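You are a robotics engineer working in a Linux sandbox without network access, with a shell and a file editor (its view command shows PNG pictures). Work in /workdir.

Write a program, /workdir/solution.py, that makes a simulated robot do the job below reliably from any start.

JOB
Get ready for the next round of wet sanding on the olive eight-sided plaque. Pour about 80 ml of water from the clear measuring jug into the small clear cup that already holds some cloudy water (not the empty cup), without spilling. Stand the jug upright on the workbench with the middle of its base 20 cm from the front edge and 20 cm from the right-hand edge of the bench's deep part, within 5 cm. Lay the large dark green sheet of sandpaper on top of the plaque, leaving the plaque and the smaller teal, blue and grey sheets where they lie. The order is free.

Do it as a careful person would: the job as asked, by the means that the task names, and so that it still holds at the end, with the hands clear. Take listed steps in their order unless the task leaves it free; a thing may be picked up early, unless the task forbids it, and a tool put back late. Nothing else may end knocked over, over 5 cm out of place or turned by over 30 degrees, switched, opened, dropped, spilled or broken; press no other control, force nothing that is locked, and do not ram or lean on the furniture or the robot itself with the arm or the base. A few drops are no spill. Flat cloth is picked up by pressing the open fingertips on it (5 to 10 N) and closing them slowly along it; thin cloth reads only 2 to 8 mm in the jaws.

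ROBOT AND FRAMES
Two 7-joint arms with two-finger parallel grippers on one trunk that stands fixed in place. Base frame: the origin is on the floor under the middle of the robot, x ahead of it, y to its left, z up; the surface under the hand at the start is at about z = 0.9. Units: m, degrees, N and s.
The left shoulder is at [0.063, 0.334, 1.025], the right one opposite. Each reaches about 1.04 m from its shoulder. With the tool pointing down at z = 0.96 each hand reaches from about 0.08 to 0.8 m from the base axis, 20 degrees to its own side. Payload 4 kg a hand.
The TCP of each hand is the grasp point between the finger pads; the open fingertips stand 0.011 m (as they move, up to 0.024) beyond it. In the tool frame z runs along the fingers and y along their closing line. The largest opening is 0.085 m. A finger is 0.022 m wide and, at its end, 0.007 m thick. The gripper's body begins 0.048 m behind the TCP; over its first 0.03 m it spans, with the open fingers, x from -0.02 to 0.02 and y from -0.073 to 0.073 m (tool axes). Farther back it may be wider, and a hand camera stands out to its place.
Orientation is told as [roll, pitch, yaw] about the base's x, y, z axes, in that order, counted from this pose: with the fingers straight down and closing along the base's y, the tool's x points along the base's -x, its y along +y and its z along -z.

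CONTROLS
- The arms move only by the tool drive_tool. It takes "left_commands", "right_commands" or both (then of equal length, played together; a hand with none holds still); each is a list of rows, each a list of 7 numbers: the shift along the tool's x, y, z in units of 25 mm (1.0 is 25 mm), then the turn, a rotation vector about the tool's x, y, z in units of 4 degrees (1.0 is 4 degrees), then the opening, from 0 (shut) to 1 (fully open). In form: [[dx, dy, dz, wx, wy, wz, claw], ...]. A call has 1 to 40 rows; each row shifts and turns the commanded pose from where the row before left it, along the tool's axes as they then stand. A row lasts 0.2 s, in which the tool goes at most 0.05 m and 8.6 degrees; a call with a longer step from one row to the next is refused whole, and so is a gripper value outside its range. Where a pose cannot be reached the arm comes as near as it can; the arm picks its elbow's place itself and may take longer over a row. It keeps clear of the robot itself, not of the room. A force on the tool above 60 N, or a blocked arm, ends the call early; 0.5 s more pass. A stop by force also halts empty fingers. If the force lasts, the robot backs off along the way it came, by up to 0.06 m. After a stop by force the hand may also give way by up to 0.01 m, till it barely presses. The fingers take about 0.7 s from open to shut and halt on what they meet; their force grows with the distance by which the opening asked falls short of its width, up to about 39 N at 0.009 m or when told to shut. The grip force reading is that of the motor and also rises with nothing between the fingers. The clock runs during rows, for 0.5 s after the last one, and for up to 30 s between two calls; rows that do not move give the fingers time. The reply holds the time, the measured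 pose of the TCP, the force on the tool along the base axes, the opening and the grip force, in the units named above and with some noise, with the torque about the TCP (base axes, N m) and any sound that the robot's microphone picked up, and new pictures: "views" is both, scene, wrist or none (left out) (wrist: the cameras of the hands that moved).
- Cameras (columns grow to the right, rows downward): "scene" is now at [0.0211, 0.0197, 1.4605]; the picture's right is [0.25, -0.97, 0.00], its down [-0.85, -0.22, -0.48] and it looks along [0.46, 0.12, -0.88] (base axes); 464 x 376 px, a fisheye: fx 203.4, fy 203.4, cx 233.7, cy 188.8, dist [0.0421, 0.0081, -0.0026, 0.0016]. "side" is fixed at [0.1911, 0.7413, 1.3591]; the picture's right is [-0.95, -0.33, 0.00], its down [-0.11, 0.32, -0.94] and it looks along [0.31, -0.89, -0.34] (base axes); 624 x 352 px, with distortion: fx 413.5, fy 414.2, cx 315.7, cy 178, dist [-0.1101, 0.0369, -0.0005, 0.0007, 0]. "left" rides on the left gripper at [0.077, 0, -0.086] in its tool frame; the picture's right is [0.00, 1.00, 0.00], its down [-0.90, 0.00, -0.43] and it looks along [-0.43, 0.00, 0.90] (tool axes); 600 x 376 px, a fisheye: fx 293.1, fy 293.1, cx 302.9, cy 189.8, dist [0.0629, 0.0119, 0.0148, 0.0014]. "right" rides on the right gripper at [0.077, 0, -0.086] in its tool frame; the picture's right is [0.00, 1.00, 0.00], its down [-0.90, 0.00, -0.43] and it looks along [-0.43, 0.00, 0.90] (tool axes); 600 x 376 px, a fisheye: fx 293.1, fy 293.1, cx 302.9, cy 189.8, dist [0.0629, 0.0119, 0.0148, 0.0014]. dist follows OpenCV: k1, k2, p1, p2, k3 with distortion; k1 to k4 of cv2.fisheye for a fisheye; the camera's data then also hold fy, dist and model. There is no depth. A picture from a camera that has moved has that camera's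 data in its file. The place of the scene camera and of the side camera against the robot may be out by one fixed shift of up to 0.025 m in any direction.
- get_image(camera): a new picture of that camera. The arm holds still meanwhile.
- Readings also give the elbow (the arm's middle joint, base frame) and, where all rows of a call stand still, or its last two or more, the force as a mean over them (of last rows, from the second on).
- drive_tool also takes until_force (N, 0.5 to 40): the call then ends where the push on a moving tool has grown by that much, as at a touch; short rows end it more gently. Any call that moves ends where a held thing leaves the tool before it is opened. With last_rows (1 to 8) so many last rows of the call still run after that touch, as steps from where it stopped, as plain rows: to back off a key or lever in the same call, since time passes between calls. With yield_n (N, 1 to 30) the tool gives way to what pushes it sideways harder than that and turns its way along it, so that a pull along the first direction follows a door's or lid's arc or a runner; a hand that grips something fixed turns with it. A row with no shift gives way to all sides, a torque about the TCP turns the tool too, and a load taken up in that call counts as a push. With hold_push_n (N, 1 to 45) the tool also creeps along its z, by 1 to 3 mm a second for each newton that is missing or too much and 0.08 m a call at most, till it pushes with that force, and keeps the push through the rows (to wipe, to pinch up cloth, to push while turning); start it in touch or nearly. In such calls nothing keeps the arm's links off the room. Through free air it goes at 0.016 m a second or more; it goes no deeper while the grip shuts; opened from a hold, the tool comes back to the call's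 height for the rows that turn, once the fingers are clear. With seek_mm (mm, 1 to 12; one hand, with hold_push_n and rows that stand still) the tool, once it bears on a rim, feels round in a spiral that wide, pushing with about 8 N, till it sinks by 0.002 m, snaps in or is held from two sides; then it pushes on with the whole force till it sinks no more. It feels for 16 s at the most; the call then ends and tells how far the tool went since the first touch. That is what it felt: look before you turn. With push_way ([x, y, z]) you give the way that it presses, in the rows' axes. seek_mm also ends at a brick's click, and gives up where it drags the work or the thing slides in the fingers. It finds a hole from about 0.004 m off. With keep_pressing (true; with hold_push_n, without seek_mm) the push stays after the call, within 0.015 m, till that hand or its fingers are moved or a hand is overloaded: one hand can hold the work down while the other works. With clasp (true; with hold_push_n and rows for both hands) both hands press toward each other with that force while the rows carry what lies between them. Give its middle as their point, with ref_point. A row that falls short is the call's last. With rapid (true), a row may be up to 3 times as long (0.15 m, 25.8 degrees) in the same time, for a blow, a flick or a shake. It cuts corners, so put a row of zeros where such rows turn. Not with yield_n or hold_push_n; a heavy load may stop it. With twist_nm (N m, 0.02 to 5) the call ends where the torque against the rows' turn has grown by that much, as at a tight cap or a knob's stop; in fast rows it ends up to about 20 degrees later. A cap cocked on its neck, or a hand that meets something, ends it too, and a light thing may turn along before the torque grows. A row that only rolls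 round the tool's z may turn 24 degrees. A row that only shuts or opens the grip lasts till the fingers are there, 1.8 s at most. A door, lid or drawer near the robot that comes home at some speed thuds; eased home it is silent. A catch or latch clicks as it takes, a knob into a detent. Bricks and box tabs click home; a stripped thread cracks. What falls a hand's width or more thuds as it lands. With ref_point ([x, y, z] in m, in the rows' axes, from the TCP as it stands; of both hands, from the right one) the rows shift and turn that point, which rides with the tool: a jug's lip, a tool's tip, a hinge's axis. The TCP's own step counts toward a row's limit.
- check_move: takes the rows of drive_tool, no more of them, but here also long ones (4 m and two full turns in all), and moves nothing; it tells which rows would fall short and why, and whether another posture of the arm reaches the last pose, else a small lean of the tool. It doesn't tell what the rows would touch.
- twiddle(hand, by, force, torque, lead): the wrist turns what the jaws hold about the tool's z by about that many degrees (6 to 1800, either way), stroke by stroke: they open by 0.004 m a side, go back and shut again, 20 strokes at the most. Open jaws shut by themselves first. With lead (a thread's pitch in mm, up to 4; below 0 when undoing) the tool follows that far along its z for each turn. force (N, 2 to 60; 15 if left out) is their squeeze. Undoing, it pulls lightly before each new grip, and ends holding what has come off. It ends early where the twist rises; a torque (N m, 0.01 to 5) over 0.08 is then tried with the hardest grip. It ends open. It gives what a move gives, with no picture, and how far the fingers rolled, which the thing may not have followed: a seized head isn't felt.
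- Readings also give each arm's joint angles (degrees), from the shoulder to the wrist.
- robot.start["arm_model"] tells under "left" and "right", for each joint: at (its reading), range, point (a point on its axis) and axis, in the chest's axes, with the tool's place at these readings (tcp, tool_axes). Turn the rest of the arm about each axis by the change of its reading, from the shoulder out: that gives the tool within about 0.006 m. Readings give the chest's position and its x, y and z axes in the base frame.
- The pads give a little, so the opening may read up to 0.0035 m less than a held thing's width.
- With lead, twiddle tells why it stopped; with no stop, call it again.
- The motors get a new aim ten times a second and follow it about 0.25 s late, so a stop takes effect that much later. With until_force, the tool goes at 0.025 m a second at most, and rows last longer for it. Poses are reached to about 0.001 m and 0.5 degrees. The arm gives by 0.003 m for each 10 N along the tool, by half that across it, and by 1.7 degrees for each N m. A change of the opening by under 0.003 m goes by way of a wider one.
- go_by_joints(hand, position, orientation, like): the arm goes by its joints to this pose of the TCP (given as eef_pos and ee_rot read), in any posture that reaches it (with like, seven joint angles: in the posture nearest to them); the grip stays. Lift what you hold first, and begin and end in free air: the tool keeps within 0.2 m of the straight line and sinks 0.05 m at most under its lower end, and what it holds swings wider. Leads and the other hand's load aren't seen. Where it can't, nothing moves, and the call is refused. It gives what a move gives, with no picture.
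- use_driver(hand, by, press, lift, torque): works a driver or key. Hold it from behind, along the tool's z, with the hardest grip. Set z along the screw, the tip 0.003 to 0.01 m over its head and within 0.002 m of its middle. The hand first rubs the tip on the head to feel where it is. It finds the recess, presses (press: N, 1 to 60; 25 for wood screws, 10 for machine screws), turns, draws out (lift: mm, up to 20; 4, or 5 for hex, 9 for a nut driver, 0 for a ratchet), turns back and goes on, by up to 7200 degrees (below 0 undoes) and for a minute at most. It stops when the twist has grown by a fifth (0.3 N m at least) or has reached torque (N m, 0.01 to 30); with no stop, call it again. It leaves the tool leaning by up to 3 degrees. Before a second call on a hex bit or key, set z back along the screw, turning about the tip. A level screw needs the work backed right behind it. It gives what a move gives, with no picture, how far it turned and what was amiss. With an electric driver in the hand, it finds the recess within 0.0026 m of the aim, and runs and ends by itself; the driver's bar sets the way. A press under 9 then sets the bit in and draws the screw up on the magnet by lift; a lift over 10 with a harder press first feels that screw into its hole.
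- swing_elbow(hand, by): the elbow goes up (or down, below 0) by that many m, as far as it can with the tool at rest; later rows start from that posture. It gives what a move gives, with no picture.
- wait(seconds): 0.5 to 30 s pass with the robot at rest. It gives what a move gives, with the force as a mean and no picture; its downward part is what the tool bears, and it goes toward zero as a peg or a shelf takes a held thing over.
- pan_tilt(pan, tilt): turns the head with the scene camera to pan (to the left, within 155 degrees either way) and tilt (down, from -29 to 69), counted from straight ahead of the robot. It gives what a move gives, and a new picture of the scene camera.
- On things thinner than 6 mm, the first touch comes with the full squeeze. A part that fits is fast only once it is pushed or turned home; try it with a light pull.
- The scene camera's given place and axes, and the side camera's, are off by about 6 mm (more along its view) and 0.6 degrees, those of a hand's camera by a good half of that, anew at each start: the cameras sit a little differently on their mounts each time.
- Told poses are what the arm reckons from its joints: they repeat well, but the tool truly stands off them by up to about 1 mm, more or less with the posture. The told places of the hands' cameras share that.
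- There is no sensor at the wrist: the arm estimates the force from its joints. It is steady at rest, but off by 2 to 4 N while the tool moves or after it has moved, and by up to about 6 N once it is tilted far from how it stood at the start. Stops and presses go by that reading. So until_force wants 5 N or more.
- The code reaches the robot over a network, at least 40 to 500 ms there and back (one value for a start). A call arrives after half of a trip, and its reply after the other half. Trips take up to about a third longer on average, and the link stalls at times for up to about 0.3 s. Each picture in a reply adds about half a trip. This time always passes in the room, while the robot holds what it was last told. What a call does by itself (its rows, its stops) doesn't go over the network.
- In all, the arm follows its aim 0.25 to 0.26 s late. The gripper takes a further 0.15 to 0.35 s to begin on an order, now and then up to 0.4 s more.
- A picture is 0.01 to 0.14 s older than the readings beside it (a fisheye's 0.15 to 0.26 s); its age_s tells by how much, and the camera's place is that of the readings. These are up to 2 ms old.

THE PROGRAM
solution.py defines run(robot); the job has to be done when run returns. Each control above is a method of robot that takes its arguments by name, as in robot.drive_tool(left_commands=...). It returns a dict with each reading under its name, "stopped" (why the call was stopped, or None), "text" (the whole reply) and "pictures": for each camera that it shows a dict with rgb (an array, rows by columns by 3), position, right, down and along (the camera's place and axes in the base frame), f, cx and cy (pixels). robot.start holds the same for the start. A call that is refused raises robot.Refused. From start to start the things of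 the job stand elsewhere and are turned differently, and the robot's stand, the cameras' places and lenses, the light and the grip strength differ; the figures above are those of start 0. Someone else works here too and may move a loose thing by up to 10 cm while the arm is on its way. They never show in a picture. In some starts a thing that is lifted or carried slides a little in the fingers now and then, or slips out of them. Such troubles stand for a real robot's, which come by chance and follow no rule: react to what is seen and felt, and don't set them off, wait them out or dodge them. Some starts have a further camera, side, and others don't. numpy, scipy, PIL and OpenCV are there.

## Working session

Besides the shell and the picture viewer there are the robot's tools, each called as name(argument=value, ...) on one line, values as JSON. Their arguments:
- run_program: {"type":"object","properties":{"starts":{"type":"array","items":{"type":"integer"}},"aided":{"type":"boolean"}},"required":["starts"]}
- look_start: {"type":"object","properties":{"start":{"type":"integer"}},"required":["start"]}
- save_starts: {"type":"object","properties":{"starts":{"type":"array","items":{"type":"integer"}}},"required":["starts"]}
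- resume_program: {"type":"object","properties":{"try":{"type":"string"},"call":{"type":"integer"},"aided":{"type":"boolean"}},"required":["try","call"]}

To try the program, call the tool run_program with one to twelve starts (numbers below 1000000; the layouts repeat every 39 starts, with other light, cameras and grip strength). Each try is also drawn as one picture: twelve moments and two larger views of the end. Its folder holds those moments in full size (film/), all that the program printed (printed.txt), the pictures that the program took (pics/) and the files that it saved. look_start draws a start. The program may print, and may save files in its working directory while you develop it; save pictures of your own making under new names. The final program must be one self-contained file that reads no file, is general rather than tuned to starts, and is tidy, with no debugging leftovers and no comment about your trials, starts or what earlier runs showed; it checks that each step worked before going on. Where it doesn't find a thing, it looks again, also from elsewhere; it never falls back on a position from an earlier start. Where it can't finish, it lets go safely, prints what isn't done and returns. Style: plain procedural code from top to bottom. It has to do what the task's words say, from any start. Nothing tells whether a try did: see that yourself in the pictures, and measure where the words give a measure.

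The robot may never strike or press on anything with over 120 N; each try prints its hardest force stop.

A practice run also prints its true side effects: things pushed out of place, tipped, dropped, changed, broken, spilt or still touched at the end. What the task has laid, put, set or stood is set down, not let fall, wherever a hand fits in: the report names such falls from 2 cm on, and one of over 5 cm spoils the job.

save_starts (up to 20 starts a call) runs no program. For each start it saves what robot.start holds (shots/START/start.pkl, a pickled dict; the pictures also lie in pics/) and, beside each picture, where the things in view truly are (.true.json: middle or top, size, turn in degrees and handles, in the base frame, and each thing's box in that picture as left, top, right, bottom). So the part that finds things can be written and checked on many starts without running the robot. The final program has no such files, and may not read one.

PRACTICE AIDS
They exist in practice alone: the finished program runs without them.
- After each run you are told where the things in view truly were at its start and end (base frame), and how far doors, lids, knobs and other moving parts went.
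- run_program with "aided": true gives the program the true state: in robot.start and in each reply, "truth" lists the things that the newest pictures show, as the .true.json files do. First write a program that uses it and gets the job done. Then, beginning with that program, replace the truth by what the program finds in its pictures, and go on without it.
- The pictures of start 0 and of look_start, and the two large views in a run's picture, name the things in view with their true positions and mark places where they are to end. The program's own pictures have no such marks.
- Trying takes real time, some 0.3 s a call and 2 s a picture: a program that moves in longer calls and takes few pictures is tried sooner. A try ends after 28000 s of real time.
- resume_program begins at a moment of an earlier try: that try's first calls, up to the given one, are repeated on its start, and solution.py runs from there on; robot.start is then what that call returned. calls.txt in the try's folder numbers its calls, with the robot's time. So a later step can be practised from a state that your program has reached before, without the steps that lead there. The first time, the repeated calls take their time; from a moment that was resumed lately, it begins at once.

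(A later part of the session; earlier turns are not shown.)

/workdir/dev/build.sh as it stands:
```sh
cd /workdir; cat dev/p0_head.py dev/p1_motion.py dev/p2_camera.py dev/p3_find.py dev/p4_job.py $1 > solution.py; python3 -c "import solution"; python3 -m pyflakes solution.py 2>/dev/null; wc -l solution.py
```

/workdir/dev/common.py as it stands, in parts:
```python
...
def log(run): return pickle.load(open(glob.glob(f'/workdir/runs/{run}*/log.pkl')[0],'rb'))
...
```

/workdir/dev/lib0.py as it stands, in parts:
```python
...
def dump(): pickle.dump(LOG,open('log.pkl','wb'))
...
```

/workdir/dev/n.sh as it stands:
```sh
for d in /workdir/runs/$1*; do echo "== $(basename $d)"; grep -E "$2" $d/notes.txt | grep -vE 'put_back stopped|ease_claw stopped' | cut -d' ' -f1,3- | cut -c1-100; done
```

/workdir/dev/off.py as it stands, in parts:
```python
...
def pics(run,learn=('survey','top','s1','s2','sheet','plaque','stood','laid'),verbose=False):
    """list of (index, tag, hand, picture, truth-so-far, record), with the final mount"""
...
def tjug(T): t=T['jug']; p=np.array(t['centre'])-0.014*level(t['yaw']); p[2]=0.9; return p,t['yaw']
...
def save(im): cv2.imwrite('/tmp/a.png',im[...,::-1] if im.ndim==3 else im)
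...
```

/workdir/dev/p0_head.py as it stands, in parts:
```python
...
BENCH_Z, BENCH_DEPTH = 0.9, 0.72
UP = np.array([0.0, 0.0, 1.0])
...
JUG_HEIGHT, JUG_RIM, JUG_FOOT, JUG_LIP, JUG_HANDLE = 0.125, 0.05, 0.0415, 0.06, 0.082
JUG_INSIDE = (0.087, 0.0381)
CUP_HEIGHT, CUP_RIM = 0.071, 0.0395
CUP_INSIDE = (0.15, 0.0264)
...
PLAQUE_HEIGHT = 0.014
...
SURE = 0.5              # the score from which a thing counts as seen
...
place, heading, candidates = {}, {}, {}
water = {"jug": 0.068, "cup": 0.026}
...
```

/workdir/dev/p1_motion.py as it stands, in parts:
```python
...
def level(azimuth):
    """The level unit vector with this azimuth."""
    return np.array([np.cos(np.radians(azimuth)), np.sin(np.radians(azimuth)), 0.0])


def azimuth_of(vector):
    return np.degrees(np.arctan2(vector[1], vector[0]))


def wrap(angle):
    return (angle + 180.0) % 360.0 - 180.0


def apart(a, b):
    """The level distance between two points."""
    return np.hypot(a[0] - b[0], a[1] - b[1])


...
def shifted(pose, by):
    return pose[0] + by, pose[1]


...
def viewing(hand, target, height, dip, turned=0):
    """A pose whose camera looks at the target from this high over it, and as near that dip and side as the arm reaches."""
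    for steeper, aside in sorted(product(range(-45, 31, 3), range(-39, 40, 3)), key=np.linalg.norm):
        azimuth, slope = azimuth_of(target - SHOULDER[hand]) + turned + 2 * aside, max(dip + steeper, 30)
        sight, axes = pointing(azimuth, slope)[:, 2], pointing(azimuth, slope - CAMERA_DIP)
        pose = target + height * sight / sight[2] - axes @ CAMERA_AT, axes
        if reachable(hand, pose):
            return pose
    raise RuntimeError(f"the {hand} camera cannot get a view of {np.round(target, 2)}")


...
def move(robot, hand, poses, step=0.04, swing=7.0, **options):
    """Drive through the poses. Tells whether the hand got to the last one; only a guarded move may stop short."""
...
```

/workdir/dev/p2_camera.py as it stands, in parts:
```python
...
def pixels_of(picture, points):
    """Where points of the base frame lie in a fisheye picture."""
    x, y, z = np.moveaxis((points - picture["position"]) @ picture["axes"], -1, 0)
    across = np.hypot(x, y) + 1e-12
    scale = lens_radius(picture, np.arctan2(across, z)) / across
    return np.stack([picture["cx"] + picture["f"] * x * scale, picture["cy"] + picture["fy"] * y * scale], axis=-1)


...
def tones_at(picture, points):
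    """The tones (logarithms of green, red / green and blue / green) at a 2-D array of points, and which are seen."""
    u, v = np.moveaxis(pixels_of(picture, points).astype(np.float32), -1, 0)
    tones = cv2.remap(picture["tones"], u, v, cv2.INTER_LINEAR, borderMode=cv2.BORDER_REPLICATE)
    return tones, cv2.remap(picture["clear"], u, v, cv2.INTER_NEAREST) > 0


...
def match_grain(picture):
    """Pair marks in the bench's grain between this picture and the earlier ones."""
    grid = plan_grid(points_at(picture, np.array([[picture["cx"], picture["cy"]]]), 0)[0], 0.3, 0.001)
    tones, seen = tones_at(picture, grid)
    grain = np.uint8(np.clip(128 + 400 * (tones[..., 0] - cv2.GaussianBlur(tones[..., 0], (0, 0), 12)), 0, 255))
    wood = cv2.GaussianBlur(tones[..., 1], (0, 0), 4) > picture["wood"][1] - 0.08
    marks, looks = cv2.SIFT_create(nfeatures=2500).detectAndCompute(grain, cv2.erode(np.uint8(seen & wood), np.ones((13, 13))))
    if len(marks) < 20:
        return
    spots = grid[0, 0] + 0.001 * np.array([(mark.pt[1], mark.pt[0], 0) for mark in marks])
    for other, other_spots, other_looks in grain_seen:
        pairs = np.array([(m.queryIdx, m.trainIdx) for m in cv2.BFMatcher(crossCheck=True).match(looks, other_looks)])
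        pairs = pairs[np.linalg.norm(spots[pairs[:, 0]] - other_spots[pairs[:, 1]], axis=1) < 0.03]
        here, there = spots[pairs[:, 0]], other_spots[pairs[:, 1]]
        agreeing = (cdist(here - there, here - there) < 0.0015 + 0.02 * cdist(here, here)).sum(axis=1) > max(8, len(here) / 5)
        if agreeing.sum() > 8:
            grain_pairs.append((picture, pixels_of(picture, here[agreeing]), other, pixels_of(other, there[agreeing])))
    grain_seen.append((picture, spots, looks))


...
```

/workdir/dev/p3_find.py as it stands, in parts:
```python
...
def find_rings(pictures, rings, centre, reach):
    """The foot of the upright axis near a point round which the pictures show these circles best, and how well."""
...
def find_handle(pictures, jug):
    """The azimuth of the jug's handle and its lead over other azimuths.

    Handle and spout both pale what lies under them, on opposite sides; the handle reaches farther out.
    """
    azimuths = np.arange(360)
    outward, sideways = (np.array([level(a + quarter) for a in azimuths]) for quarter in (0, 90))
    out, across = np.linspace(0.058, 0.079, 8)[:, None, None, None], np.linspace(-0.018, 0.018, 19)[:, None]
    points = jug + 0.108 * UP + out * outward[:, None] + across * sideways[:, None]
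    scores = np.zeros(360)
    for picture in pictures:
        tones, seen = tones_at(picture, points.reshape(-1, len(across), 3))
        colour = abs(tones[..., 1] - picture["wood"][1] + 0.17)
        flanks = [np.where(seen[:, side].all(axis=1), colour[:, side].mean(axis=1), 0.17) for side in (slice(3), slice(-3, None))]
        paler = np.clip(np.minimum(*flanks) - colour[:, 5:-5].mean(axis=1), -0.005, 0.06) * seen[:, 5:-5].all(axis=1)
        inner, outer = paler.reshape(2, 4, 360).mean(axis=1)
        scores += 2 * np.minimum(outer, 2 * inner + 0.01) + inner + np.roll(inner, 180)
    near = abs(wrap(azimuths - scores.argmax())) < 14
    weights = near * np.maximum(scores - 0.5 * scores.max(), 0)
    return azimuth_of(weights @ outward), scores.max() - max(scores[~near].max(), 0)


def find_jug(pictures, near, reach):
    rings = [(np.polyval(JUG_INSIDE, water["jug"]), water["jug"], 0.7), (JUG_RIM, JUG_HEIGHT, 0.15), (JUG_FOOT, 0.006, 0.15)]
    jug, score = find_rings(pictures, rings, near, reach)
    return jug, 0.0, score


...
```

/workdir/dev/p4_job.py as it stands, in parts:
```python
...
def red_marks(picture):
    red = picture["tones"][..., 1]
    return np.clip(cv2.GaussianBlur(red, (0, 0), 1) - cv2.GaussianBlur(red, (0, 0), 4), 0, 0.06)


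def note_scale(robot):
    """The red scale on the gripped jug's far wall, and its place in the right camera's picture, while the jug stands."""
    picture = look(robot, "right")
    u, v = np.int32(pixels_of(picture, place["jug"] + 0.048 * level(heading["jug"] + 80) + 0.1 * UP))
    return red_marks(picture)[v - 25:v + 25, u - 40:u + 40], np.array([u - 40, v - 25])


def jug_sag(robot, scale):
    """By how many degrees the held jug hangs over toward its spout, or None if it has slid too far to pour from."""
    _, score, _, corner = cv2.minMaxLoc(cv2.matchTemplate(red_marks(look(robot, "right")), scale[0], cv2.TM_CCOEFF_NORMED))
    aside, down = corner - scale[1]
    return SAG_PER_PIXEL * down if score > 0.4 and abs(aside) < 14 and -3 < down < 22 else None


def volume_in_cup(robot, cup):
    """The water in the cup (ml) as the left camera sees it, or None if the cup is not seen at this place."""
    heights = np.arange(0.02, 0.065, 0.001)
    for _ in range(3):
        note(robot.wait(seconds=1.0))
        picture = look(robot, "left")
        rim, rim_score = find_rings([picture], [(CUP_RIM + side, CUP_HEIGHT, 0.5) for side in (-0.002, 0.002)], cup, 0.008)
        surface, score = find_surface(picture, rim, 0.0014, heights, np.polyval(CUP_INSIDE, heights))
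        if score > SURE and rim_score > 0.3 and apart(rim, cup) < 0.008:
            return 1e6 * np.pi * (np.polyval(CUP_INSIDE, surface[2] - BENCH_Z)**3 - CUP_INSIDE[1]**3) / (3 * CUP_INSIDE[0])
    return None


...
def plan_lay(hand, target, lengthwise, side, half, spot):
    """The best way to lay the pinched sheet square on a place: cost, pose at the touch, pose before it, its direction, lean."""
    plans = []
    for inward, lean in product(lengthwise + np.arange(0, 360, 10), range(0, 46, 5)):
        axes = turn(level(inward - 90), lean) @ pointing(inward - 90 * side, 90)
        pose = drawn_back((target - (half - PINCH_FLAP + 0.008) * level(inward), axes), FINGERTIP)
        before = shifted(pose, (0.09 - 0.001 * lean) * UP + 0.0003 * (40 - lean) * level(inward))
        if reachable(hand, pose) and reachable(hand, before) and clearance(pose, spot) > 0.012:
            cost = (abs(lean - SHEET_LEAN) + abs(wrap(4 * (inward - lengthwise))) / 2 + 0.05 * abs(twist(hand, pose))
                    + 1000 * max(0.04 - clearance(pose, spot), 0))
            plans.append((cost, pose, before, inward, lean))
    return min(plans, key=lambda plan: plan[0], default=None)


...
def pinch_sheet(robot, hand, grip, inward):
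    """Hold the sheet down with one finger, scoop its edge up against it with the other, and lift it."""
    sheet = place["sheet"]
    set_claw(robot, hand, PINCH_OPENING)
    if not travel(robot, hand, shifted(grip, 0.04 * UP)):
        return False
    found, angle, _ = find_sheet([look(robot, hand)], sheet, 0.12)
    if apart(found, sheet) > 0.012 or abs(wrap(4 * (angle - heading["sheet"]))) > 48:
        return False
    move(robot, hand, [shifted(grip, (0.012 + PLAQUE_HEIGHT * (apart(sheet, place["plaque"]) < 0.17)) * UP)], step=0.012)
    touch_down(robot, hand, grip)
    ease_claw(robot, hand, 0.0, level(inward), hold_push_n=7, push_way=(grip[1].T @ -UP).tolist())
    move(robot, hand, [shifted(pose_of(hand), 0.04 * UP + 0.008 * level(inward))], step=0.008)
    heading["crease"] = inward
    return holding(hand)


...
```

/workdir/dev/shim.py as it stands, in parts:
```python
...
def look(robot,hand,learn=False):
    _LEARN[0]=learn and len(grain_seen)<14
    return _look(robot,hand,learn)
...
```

```bash
cd /workdir && python3 - <<'E'
def rep(f,a,b):
    s=open('dev/'+f).read(); assert s.count(a)==1,(f,a,s.count(a)); open('dev/'+f,'w').write(s.replace(a,b))
rep('p1_motion.py','"""A pose whose camera looks at the target from this high over it, and as near that dip and side as the arm reaches."""','"""A pose whose camera looks at the target from this height, as near that dip and side as the arm reaches."""')
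rep('p2_camera.py','''    marks, looks = cv2.SIFT_create(nfeatures=2500).detectAndCompute(grain, cv2.erode(np.uint8(seen & wood), np.ones((13, 13))))
''','''    bare = cv2.erode(np.uint8(seen & wood), np.ones((13, 13)))
    marks, looks = cv2.SIFT_create(nfeatures=2500).detectAndCompute(grain, bare)
''')
rep('p2_camera.py','''        agreeing = (cdist(here - there, here - there) < 0.0015 + 0.02 * cdist(here, here)).sum(axis=1) > max(8, len(here) / 5)
''','''        alike = cdist(here - there, here - there) < 0.0015 + 0.02 * cdist(here, here)
        agreeing = alike.sum(axis=1) > max(8, len(here) / 5)
''')
rep('p3_find.py','''        flanks = [np.where(seen[:, side].all(axis=1), colour[:, side].mean(axis=1), 0.17) for side in (slice(3), slice(-3, None))]
''','''        flanks = [np.where(seen[:, side].all(axis=1), colour[:, side].mean(axis=1), 0.17)
                  for side in (slice(3), slice(-3, None))]
''')
rep('p3_find.py','''    rings = [(np.polyval(JUG_INSIDE, water["jug"]), water["jug"], 0.7), (JUG_RIM, JUG_HEIGHT, 0.15), (JUG_FOOT, 0.006, 0.15)]
''','''    rings = [(np.polyval(JUG_INSIDE, water["jug"]), water["jug"], 0.7),
             (JUG_RIM, JUG_HEIGHT, 0.15), (JUG_FOOT, 0.006, 0.15)]
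''')
rep('p4_job.py','''"""The red scale on the gripped jug's far wall, and its place in the right camera's picture, while the jug stands."""''','''"""The red scale on the gripped jug's far wall, and its place in the right camera's picture, before the lift."""''')
rep('p4_job.py','''    _, score, _, corner = cv2.minMaxLoc(cv2.matchTemplate(red_marks(look(robot, "right")), scale[0], cv2.TM_CCOEFF_NORMED))
''','''    matches = cv2.matchTemplate(red_marks(look(robot, "right")), scale[0], cv2.TM_CCOEFF_NORMED)
    _, score, _, corner = cv2.minMaxLoc(matches)
''')
rep('p4_job.py','''    heights = np.arange(0.02, 0.065, 0.001)
    for _ in range(3):''','''    heights = np.arange(0.02, 0.065, 0.001)
    rim_edges = [(CUP_RIM + side, CUP_HEIGHT, 0.5) for side in (-0.002, 0.002)]
    taper, radius = CUP_INSIDE
    for _ in range(3):''')
rep('p4_job.py','''find_rings([picture], [(CUP_RIM + side, CUP_HEIGHT, 0.5) for side in (-0.002, 0.002)], cup, 0.008)''','''find_rings([picture], rim_edges, cup, 0.008)''')
rep('p4_job.py','''heights, np.polyval(CUP_INSIDE, heights))
        if score > SURE and rim''','''heights, radius + taper * heights)
        if score > SURE and rim''')
rep('p4_job.py','''1e6 * np.pi * (np.polyval(CUP_INSIDE, surface[2] - BENCH_Z)**3 - CUP_INSIDE[1]**3) / (3 * CUP_INSIDE[0])''','''1e6 * np.pi * ((radius + taper * (surface[2] - BENCH_Z))**3 - radius**3) / (3 * taper)''')
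rep('p4_job.py','''    """The best way to lay the pinched sheet square on a place: cost, pose at the touch, pose before it, its direction, lean."""''','''    """The best way to lay the pinched sheet square on a place.

    Gives its cost, the hand's pose at the touch and before it, the sheet's direction and the hand's lean.
    """''')
rep('p4_job.py','''    move(robot, hand, [shifted(grip, (0.012 + PLAQUE_HEIGHT * (apart(sheet, place["plaque"]) < 0.17)) * UP)], step=0.012)
''','''    near_plaque = apart(sheet, place["plaque"]) < 0.17
    move(robot, hand, [shifted(grip, (0.012 + PLAQUE_HEIGHT * near_plaque) * UP)], step=0.012)
''')
E
awk 'length>120 {print FILENAME": "FNR": "length}' dev/p*.py; sh dev/build.sh dev/shim.py; sh dev/n.sh 018 'see jug|unseen jug' | cut -c1-70
```

```text
1000 solution.py
== 018_start110
31 !unseen jug 618,-118 0d s0.79 l0.002 err -0,-1 34d
34 !unseen jug 618,-118 0d s0.79 l0.012 err -0,-1 34d
34 !unseen jug 618,-118 0d s0.79 l0.021 err -0,-1 34d
37 see jug 617,-118 147d s0.78 l0.026 err -1,-1 -179d
60 see jug 479,-39 161d s0.81 l0.059 err -0,-1 2d
83 see jug 479,-38 -19d s0.81 l0.113 err -1,-1 -0d
135 see jug 479,-37 -19d s0.81 l0.108 err -1,-0 -0d
201 see jug 479,-38 -19d s0.82 l0.107 err -1,-1 0d
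== 018_start113
32 see jug 671,235 58d s0.83 l0.104 err -1,-0 0d
54 see jug 482,60 -21d s0.84 l0.119 err -1,-1 0d
105 see jug 481,60 -21d s0.83 l0.116 err -1,-0 0d
174 see jug 481,60 -21d s0.84 l0.119 err -1,-0 -0d
== 018_start115
31 see jug 749,73 -115d s0.79 l0.078 err -1,1 1d
54 see jug 479,64 -20d s0.84 l0.111 err -0,0 -0d
106 see jug 479,63 -21d s0.84 l0.112 err -0,1 0d
173 see jug 479,63 -21d s0.83 l0.115 err -0,1 0d
== 018_start80
31 see jug 455,-51 113d s0.83 l0.109 err 0,-1 0d
53 see jug 430,13 -19d s0.81 l0.114 err 0,-0 -0d
105 see jug 429,13 -18d s0.82 l0.114 err -1,-1 0d
186 see jug 429,13 -18d s0.82 l0.111 err -1,-1 0d
== 018_start82
31 !unseen jug 357,93 0d s0.83 l0.004 err 1,-0 -161d
34 !unseen jug 357,93 0d s0.79 l0.018 err 1,-0 -161d
34 !unseen jug 357,93 0d s0.75 l0.011 err 1,-0 -161d
37 see jug 357,94 160d s0.78 l0.029 err 1,1 -1d
59 see jug 482,63 -14d s0.82 l0.106 err 1,1 -0d
110 see jug 484,62 -15d s0.83 l0.099 err 1,1 0d
176 see jug 484,62 -15d s0.82 l0.101 err 1,1 -0d
== 018_start83
32 see jug 420,219 72d s0.85 l0.106 err -1,-1 -0d
54 see jug 428,8 -19d s0.82 l0.106 err -1,-1 -0d
106 see jug 428,7 -18d s0.81 l0.111 err -1,-2 0d
144 see jug 428,7 -18d s0.82 l0.111 err -1,-2 -0d
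== 018_start89
31 see jug 520,73 111d s0.84 l0.113 err -0,-0 -0d
53 see jug 429,-40 -18d s0.84 l0.106 err -0,-1 1d
105 see jug 431,-39 -20d s0.84 l0.115 err 0,-1 0d
147 see jug 431,-39 -20d s0.84 l0.111 err 0,-1 0d
== 018_start98
31 see jug 403,-80 -178d s0.82 l0.123 err 1,-0 -0d
52 see jug 429,15 -22d s0.83 l0.105 err -0,0 -0d
104 see jug 429,13 -25d s0.83 l0.100 err 1,-1 0d
146 see jug 428,13 -24d s0.84 l0.104 err -0,-1 1d
```

```bash
cd /workdir && cat dev/common.py | head -40; cat > /tmp/v1.py <<'E'
exec(open('/workdir/dev/off.py').read())
ims=[]
for run in ('018_start110','018_start82'):
    P=[o for o in pics(run) if o[0] in (31,34,37)]
    row=[]
    for i,tag,h,p,T,r in P:
        j,y=tjug(T); u,v=np.int32(pixels_of(p,j+0.09*UP))
        im=cv2.copyMakeBorder(p['rgb'],130,130,130,130,cv2.BORDER_CONSTANT)[v:v+260,u:u+260]
        row.append(cv2.resize(im,None,fx=2,fy=2,interpolation=cv2.INTER_CUBIC))
    ims.append(np.hstack(row))
save(np.vstack(ims))
E
python3 /tmp/v1.py
```

```text
import pickle, json, glob
import numpy as np
def truth(s):
    T={}
    for f in glob.glob(f'/workdir/shots/{s}/pics/*.true.json'):
        for t in json.load(open(f))['things']:
            n=t['name']
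            k='jug' if 'jug' in n else 'cup' if 'water cup' in n else 'bench' if 'workbench'==n else 'sheet' if 'dark green' in n else 'plaque' if 'plaque' in n else n
            T[k]=t
    return T
def start(s): return pickle.load(open(f'/workdir/shots/{s}/start.pkl','rb'))
import cv2
def mont(ims,cols,sz=None,labels=None):
    if sz: ims=[cv2.resize(i,sz,interpolation=cv2.INTER_CUBIC if sz[0]>i.shape[1] else cv2.INTER_AREA) for i in ims]
    ims=[np.ascontiguousarray(i).copy() for i in ims]
    if labels:
        for i,l in zip(ims,labels): cv2.putText(i,str(l),(4,16),0,0.5,(0,0,0),3); cv2.putText(i,str(l),(4,16),0,0.5,(0,255,255),1)
    while len(ims)%cols: ims.append(np.zeros_like(ims[0]))
    return np.vstack([np.hstack(ims[i:i+cols]) for i in range(0,len(ims),cols)])
def log(run): return pickle.load(open(glob.glob(f'/workdir/runs/{run}*/log.pkl')[0],'rb'))
def tr(r,k):
    l=[t for t in r['truth'] if k in t['name']]
    return l[0] if l else None
from scipy.spatial.transform import Rotation as Rot
def project(p,X):
    X=np.asarray(X,float)-p['position']
    x,y,z=X@p['right'],X@p['down'],X@p['along']
    k=p['dist']
    if p['model']=='fisheye':
        r=np.hypot(x,y)+1e-12; t=np.arctan2(r,z); t2=t*t
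        s=t*(1+t2*(k[0]+t2*(k[1]+t2*(k[2]+t2*k[3]))))/r
    else:
        r2=(x*x+y*y)/z**2; s=(1+k[0]*r2+k[1]*r2*r2)/z
    return np.stack([p['cx']+p['f']*x*s,p['cy']+p['fy']*y*s],-1)
def rays(p,uv):
    uv=np.asarray(uv,float)
    x,y=(uv[...,0]-p['cx'])/p['f'],(uv[...,1]-p['cy'])/p['fy']; k=p['dist']
    rd=np.hypot(x,y)+1e-12; T=np.linspace(0,1.6,400); t=np.interp(rd,T*(1+k[0]*T**2+k[1]*T**4+k[2]*T**6+k[3]*T**8),T)
    s=np.sin(t)/rd
    return (x*s)[...,None]*p['right']+(y*s)[...,None]*p['down']+np.cos(t)[...,None]*p['along']
```

View /tmp/a.png

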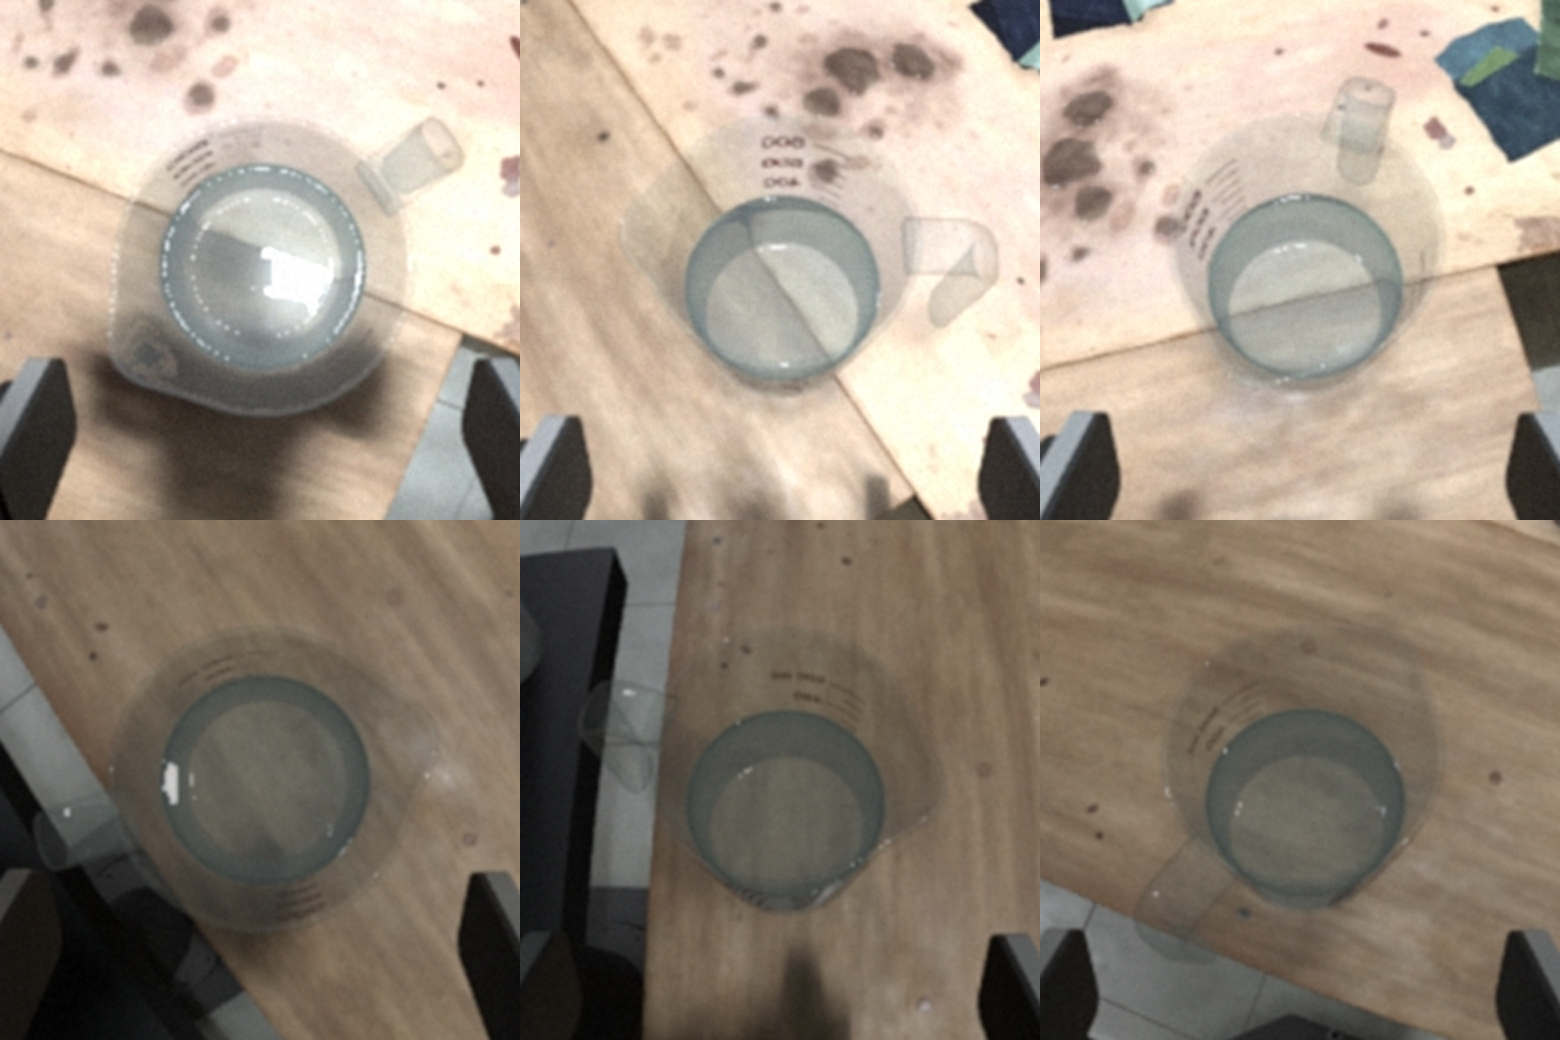

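```bash
cd /workdir && cat > /tmp/h1.py <<'E'
exec(open('/workdir/dev/off.py').read())
import glob
D=[]
for d in sorted(glob.glob('/workdir/runs/01[1-8]*')):
    run=os.path.basename(d)
    if not os.path.exists(d+'/log.pkl'): continue
    try: P=pics(run)
    except Exception as e: print(run,e); continue
    n=0; last=None
    for i,tag,h,p,T,r in P:
        if tag not in('locate','survey') or 'jug' not in T or not any('jug' in t['name'] for t in r.get('truth',[])): continue
        j,y=tjug(T)
        if T['jug']['tilt']>3: continue
        if apart(p['position'],j)>0.2: continue
        key=(round(j[0],2),round(j[1],2),round(p['position'][0],2))
        if key==last: continue
        last=key
        azimuths = np.arange(360)
        outward, sideways = (np.array([level(a + quarter) for a in azimuths]) for quarter in (0, 90))
        out, across = np.linspace(0.058, 0.079, 8)[:, None, None, None], np.linspace(-0.018, 0.018, 19)[:, None]
        points = j + 0.108 * UP + out * outward[:, None] + across * sideways[:, None]
        tones, seen = tones_at(p, points.reshape(-1, len(across), 3))
        D.append(dict(run=run,i=i,tag=tag,tones=tones-p['wood'],seen=seen,y=y,off=apart(p['position'],j),wood=p['wood']))
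pickle.dump(D,open('/tmp/hd.pkl','wb')); print(len(D))
E
time python3 /tmp/h1.py
```

```text
141
real	0m34.560s
user	0m56.386s
sys	0m1.046s
```

```bash
cd /workdir && cat > /tmp/h2.py <<'E'
exec(open('/workdir/dev/off.py').read())
D=pickle.load(open('/tmp/hd.pkl','rb'))
az=np.arange(360); outward=np.array([level(a) for a in az])
# how does the handle change the tones?
X=[];Y=[]
for d in D:
    t=d['tones'].reshape(8,360,19,3)[:,int(round(d['y']))%360]; s=d['seen'].reshape(8,360,19)[:,int(round(d['y']))%360]
    if not s.all() or d['off']>0.06: continue
    fl=np.concatenate([t[:,:3],t[:,-3:]],1).mean((0,1)); mid=t[:,5:-5].mean((0,1)); X.append(fl);Y.append(mid-fl)
    if d['run'][-3:] in('110','t82') and d['i']<40: print(d['run'],d['i'],fl.round(2),(mid-fl).round(3),d['wood'].round(2))
X=np.array(X);Y=np.array(Y)
for c in range(3):
    k=np.polyfit(X[:,c],Y[:,c],1); print(c,k,'zero at',-k[1]/k[0],'X',np.percentile(X[:,c],[0,5,50,95,100]).round(2),'Y',np.percentile(Y[:,c],[0,5,50,95,100]).round(3))
def score(d,f,fill=0.17):
    colour=f(d['tones']); seen=d['seen']
    flanks = [np.where(seen[:, side].all(axis=1), colour[:, side].mean(axis=1), fill) for side in (slice(3), slice(-3, None))]
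    paler = np.clip(np.minimum(*flanks) - colour[:, 5:-5].mean(axis=1), -0.005, 0.06) * seen[:, 5:-5].all(axis=1)
    inner, outer = paler.reshape(2, 4, 360).mean(axis=1)
    return 2 * np.minimum(outer, 2 * inner + 0.01) + inner + np.roll(inner, 180)
def ev(name,f,fill=0.17):
    R=[]
    for d in D:
        if d['tag']!='locate': continue
        s=score(d,f,fill); near=abs(wrap(az-d['y']))<14
        w=near*np.maximum(s-0.5*s[near].max(),0)
        R.append((s[near].max()-max(s[~near].max(),0),wrap(azimuth_of(w@outward)-d['y']),d['run'][9:],d['i']))
    R.sort(); print(name,'err95 %.1f'%np.percentile([abs(r[1]) for r in R],95),' '.join('%.3f(%s:%d)'%(r[0],r[2],r[3]) for r in R[:9]),'med %.3f'%R[len(R)//2][0])
ev('now',lambda t:abs(t[...,1]+0.17))
for g,g0 in((0,0),(0.1,0),(0.2,0),(0.2,-0.2),(0.3,-0.2),(0.4,-0.2)):
  for b in(0,0.5,1):
    ev(f'L1 g{g},{g0} b{b}',lambda t:(abs(t-[g0,-0.17,0.2])*[g,1,b]).sum(-1)/(1+b))
E
python3 /tmp/h2.py
```

```text
018_start110 31 [ 0.5  -0.12  0.07] [-0.146  0.036 -0.   ] [ 5.06  0.13 -0.14]
0 [-0.3116 -0.0404] zero at -0.12961658654877573 X [-0.52 -0.14  0.11  0.24  0.5 ] Y [-0.172 -0.11  -0.082  0.055  0.197]
1 [-1.0017 -0.0826] zero at -0.08245814265886454 X [-0.12 -0.03 -0.01  0.01  0.02] Y [-0.121 -0.098 -0.073 -0.052  0.036]
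2 [-0.8313  0.0693] zero at 0.08334852218114297 X [-0.03  0.    0.02  0.03  0.08] Y [-0.     0.035  0.051  0.079  0.126]
now err95 19.0 -0.086(115:28) -0.063(110:34) -0.028(51:203) -0.023(51:235) -0.022(110:37) -0.020(51:232) -0.017(110:31) -0.011(82:31) -0.008(72:31) med 0.095
L1 g0,0 b0 err95 19.0 -0.086(115:28) -0.063(110:34) -0.028(51:203) -0.023(51:235) -0.022(110:37) -0.020(51:232) -0.017(110:31) -0.011(82:31) -0.008(72:31) med 0.095
L1 g0,0 b0.5 err95 19.0 -0.088(115:28) -0.046(110:34) -0.021(51:203) -0.021(51:235) -0.020(51:232) -0.012(110:31) -0.011(82:31) -0.006(110:37) -0.001(69:31) med 0.095
L1 g0,0 b1 err95 19.0 -0.084(115:28) -0.034(110:34) -0.021(110:31) -0.020(51:232) -0.020(51:235) -0.018(51:203) -0.011(82:31) -0.003(69:31) 0.000(80:28) med 0.092
L1 g0.1,0 b0 err95 19.0 -0.069(115:28) -0.048(110:34) -0.043(82:31) -0.029(110:31) -0.020(51:232) -0.015(51:203) -0.007(51:235) -0.003(69:31) 0.000(80:28) med 0.104
L1 g0.1,0 b0.5 err95 19.0 -0.076(115:28) -0.047(82:31) -0.028(110:34) -0.022(110:31) -0.020(51:232) -0.017(51:235) -0.015(51:203) -0.001(69:31) 0.000(80:28) med 0.098
L1 g0.1,0 b1 err95 19.0 -0.085(115:28) -0.047(82:31) -0.027(110:31) -0.022(51:235) -0.022(110:34) -0.020(51:232) -0.015(51:203) -0.003(69:31) 0.000(80:28) med 0.095
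L1 g0.2,0 b0 err95 19.0 -0.050(115:28) -0.050(110:31) -0.030(110:34) -0.015(51:235) -0.009(51:232) -0.008(82:31) -0.007(51:203) -0.005(69:31) 0.000(80:28) med 0.100
L1 g0.2,0 b0.5 err95 19.0 -0.065(115:28) -0.052(82:31) -0.041(110:31) -0.015(51:235) -0.011(110:34) -0.009(51:203) -0.006(51:232) -0.001(69:31) 0.000(80:28) med 0.100
L1 g0.2,0 b1 err95 19.0 -0.073(115:28) -0.054(82:31) -0.032(110:31) -0.019(51:235) -0.010(51:203) -0.010(51:232) -0.008(110:34) -0.001(69:31) 0.000(80:28) med 0.096
L1 g0.2,-0.2 b0 err95 19.0 -0.064(115:28) -0.034(110:34) -0.024(110:31) -0.020(51:232) -0.016(51:235) -0.007(51:203) -0.005(69:31) 0.000(80:28) 0.000(40:60) med 0.093
L1 g0.2,-0.2 b0.5 err95 19.0 -0.073(115:28) -0.020(51:232) -0.018(51:235) -0.017(82:31) -0.011(110:34) -0.011(110:31) -0.009(51:203) -0.001(69:31) 0.000(80:28) med 0.096
L1 g0.2,-0.2 b1 err95 19.0 -0.084(115:28) -0.029(82:31) -0.022(51:235) -0.020(51:232) -0.013(110:31) -0.010(51:203) -0.008(110:34) -0.001(69:31) 0.000(80:28) med 0.096
L1 g0.3,-0.2 b0 err95 19.0 -0.107(110:34) -0.051(115:28) -0.027(110:31) -0.023(51:235) -0.022(72:31) -0.021(68:31) -0.020(51:232) -0.012(77:77) -0.009(51:203) med 0.087
L1 g0.3,-0.2 b0.5 err95 19.0 -0.064(115:28) -0.049(110:34) -0.021(51:235) -0.020(51:232) -0.014(110:31) -0.004(51:203) -0.002(69:31) -0.001(68:31) 0.000(80:28) med 0.091
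L1 g0.3,-0.2 b1 err95 19.0 -0.072(115:28) -0.027(110:34) -0.021(82:31) -0.020(51:232) -0.019(51:235) -0.012(110:31) -0.006(51:203) -0.000(69:31) 0.000(80:28) med 0.094
L1 g0.4,-0.2 b0 err95 19.0 -0.143(110:34) -0.077(77:77) -0.048(115:28) -0.042(72:31) -0.029(110:31) -0.024(72:34) -0.023(77:43) -0.023(68:31) -0.021(51:235) med 0.070
L1 g0.4,-0.2 b0.5 err95 19.0 -0.107(110:34) -0.051(115:28) -0.034(68:31) -0.026(110:31) -0.022(51:235) -0.020(51:232) -0.020(72:31) -0.003(77:77) -0.003(51:203) med 0.087
L1 g0.4,-0.2 b1 err95 19.0 -0.067(110:34) -0.064(115:28) -0.021(51:235) -0.020(110:31) -0.020(51:232) -0.008(68:31) -0.002(51:203) 0.000(80:28) 0.000(40:60) med 0.089
```

```bash
cd /workdir && python3 - <<'E'
s=open('/tmp/h2.py').read()
s=s[:s.index("for g,g0 in")]
s=s.replace("if d['tag']!='locate': continue","if d['tag']!='locate' or d['off']>0.13: continue\n        W[:]=d['wood']")
s=s.replace("def score","W=np.zeros(3)\ndef score")
s+='''
for th in (245,250,255):
  ev('clip%d'%th,lambda t:np.where((t+W)[...,:2].sum(-1)>np.log(th+3),0.17,abs(t[...,1]+0.17)))
'''
open('/tmp/h3.py','w').write(s)
E
python3 /tmp/h3.py | tail -4
```

```text
now err95 3.5 -0.063(110:34) -0.028(51:203) -0.023(51:235) -0.022(110:37) -0.017(110:31) -0.011(82:31) -0.008(72:31) -0.001(69:31) 0.021(82:37) med 0.104
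clip245 err95 3.0 -0.028(51:203) -0.023(51:235) -0.011(82:31) -0.008(72:31) -0.001(69:31) 0.020(110:34) 0.021(82:37) 0.040(69:34) 0.041(77:46) med 0.104
clip250 err95 3.0 -0.028(51:203) -0.023(51:235) -0.011(82:31) -0.008(72:31) -0.004(110:34) -0.001(69:31) 0.021(82:37) 0.033(110:37) 0.040(69:34) med 0.104
clip255 err95 3.0 -0.028(51:203) -0.023(51:235) -0.011(82:31) -0.009(110:34) -0.008(72:31) -0.001(69:31) 0.021(82:37) 0.026(110:37) 0.040(69:34) med 0.104
```

```bash
cd /workdir && sed -i 's/for th in (245,250,255)/for th in (230,235,240,245)/' /tmp/h3.py && python3 /tmp/h3.py | tail -4; grep -n "colour = abs" dev/p3_find.py; grep -n "lead > " dev/p4_job.py; grep -hE "REFUSED" runs/018*/notes.txt | cut -c1-400
```

```text
clip230 err95 3.0 -0.028(51:203) -0.023(51:235) -0.011(82:31) -0.001(69:31) 0.013(110:34) 0.021(82:37) 0.027(72:31) 0.037(110:37) 0.041(77:46) med 0.104
clip235 err95 3.0 -0.028(51:203) -0.023(51:235) -0.011(82:31) -0.001(69:31) 0.003(110:34) 0.015(72:31) 0.021(82:37) 0.040(69:34) 0.041(77:46) med 0.104
clip240 err95 3.0 -0.028(51:203) -0.023(51:235) -0.011(82:31) -0.001(69:31) 0.008(110:34) 0.014(72:31) 0.021(82:37) 0.040(69:34) 0.041(77:46) med 0.104
clip245 err95 3.0 -0.028(51:203) -0.023(51:235) -0.011(82:31) -0.008(72:31) -0.001(69:31) 0.020(110:34) 0.021(82:37) 0.040(69:34) 0.041(77:46) med 0.104
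50:        colour = abs(tones[..., 1] - picture["wood"][1] + 0.17)
38:        score *= lead > 0.022
178 437.0 !REFUSED carry_sheet:travel go_by_joints it found no way there; nothing moved
94 200.6 !REFUSED park:travel go_by_joints it found no way there; nothing moved
```

```bash
cd /workdir && python3 - <<'E'
def rep(f,a,b):
    s=open('dev/'+f).read(); assert s.count(a)==1,(f,a,s.count(a)); open('dev/'+f,'w').write(s.replace(a,b))
rep('p3_find.py','''        colour = abs(tones[..., 1] - picture["wood"][1] + 0.17)
''','''        overexposed = tones[..., 0] + tones[..., 1] > np.log(243)
        colour = np.where(overexposed, 0.17, abs(tones[..., 1] - picture["wood"][1] + 0.17))
''')
rep('p4_job.py','score *= lead > 0.022','score *= lead > 0.022 or len(pictures) > 2')
E
sh dev/build.sh dev/shim.py
```

```text
1001 solution.py
```

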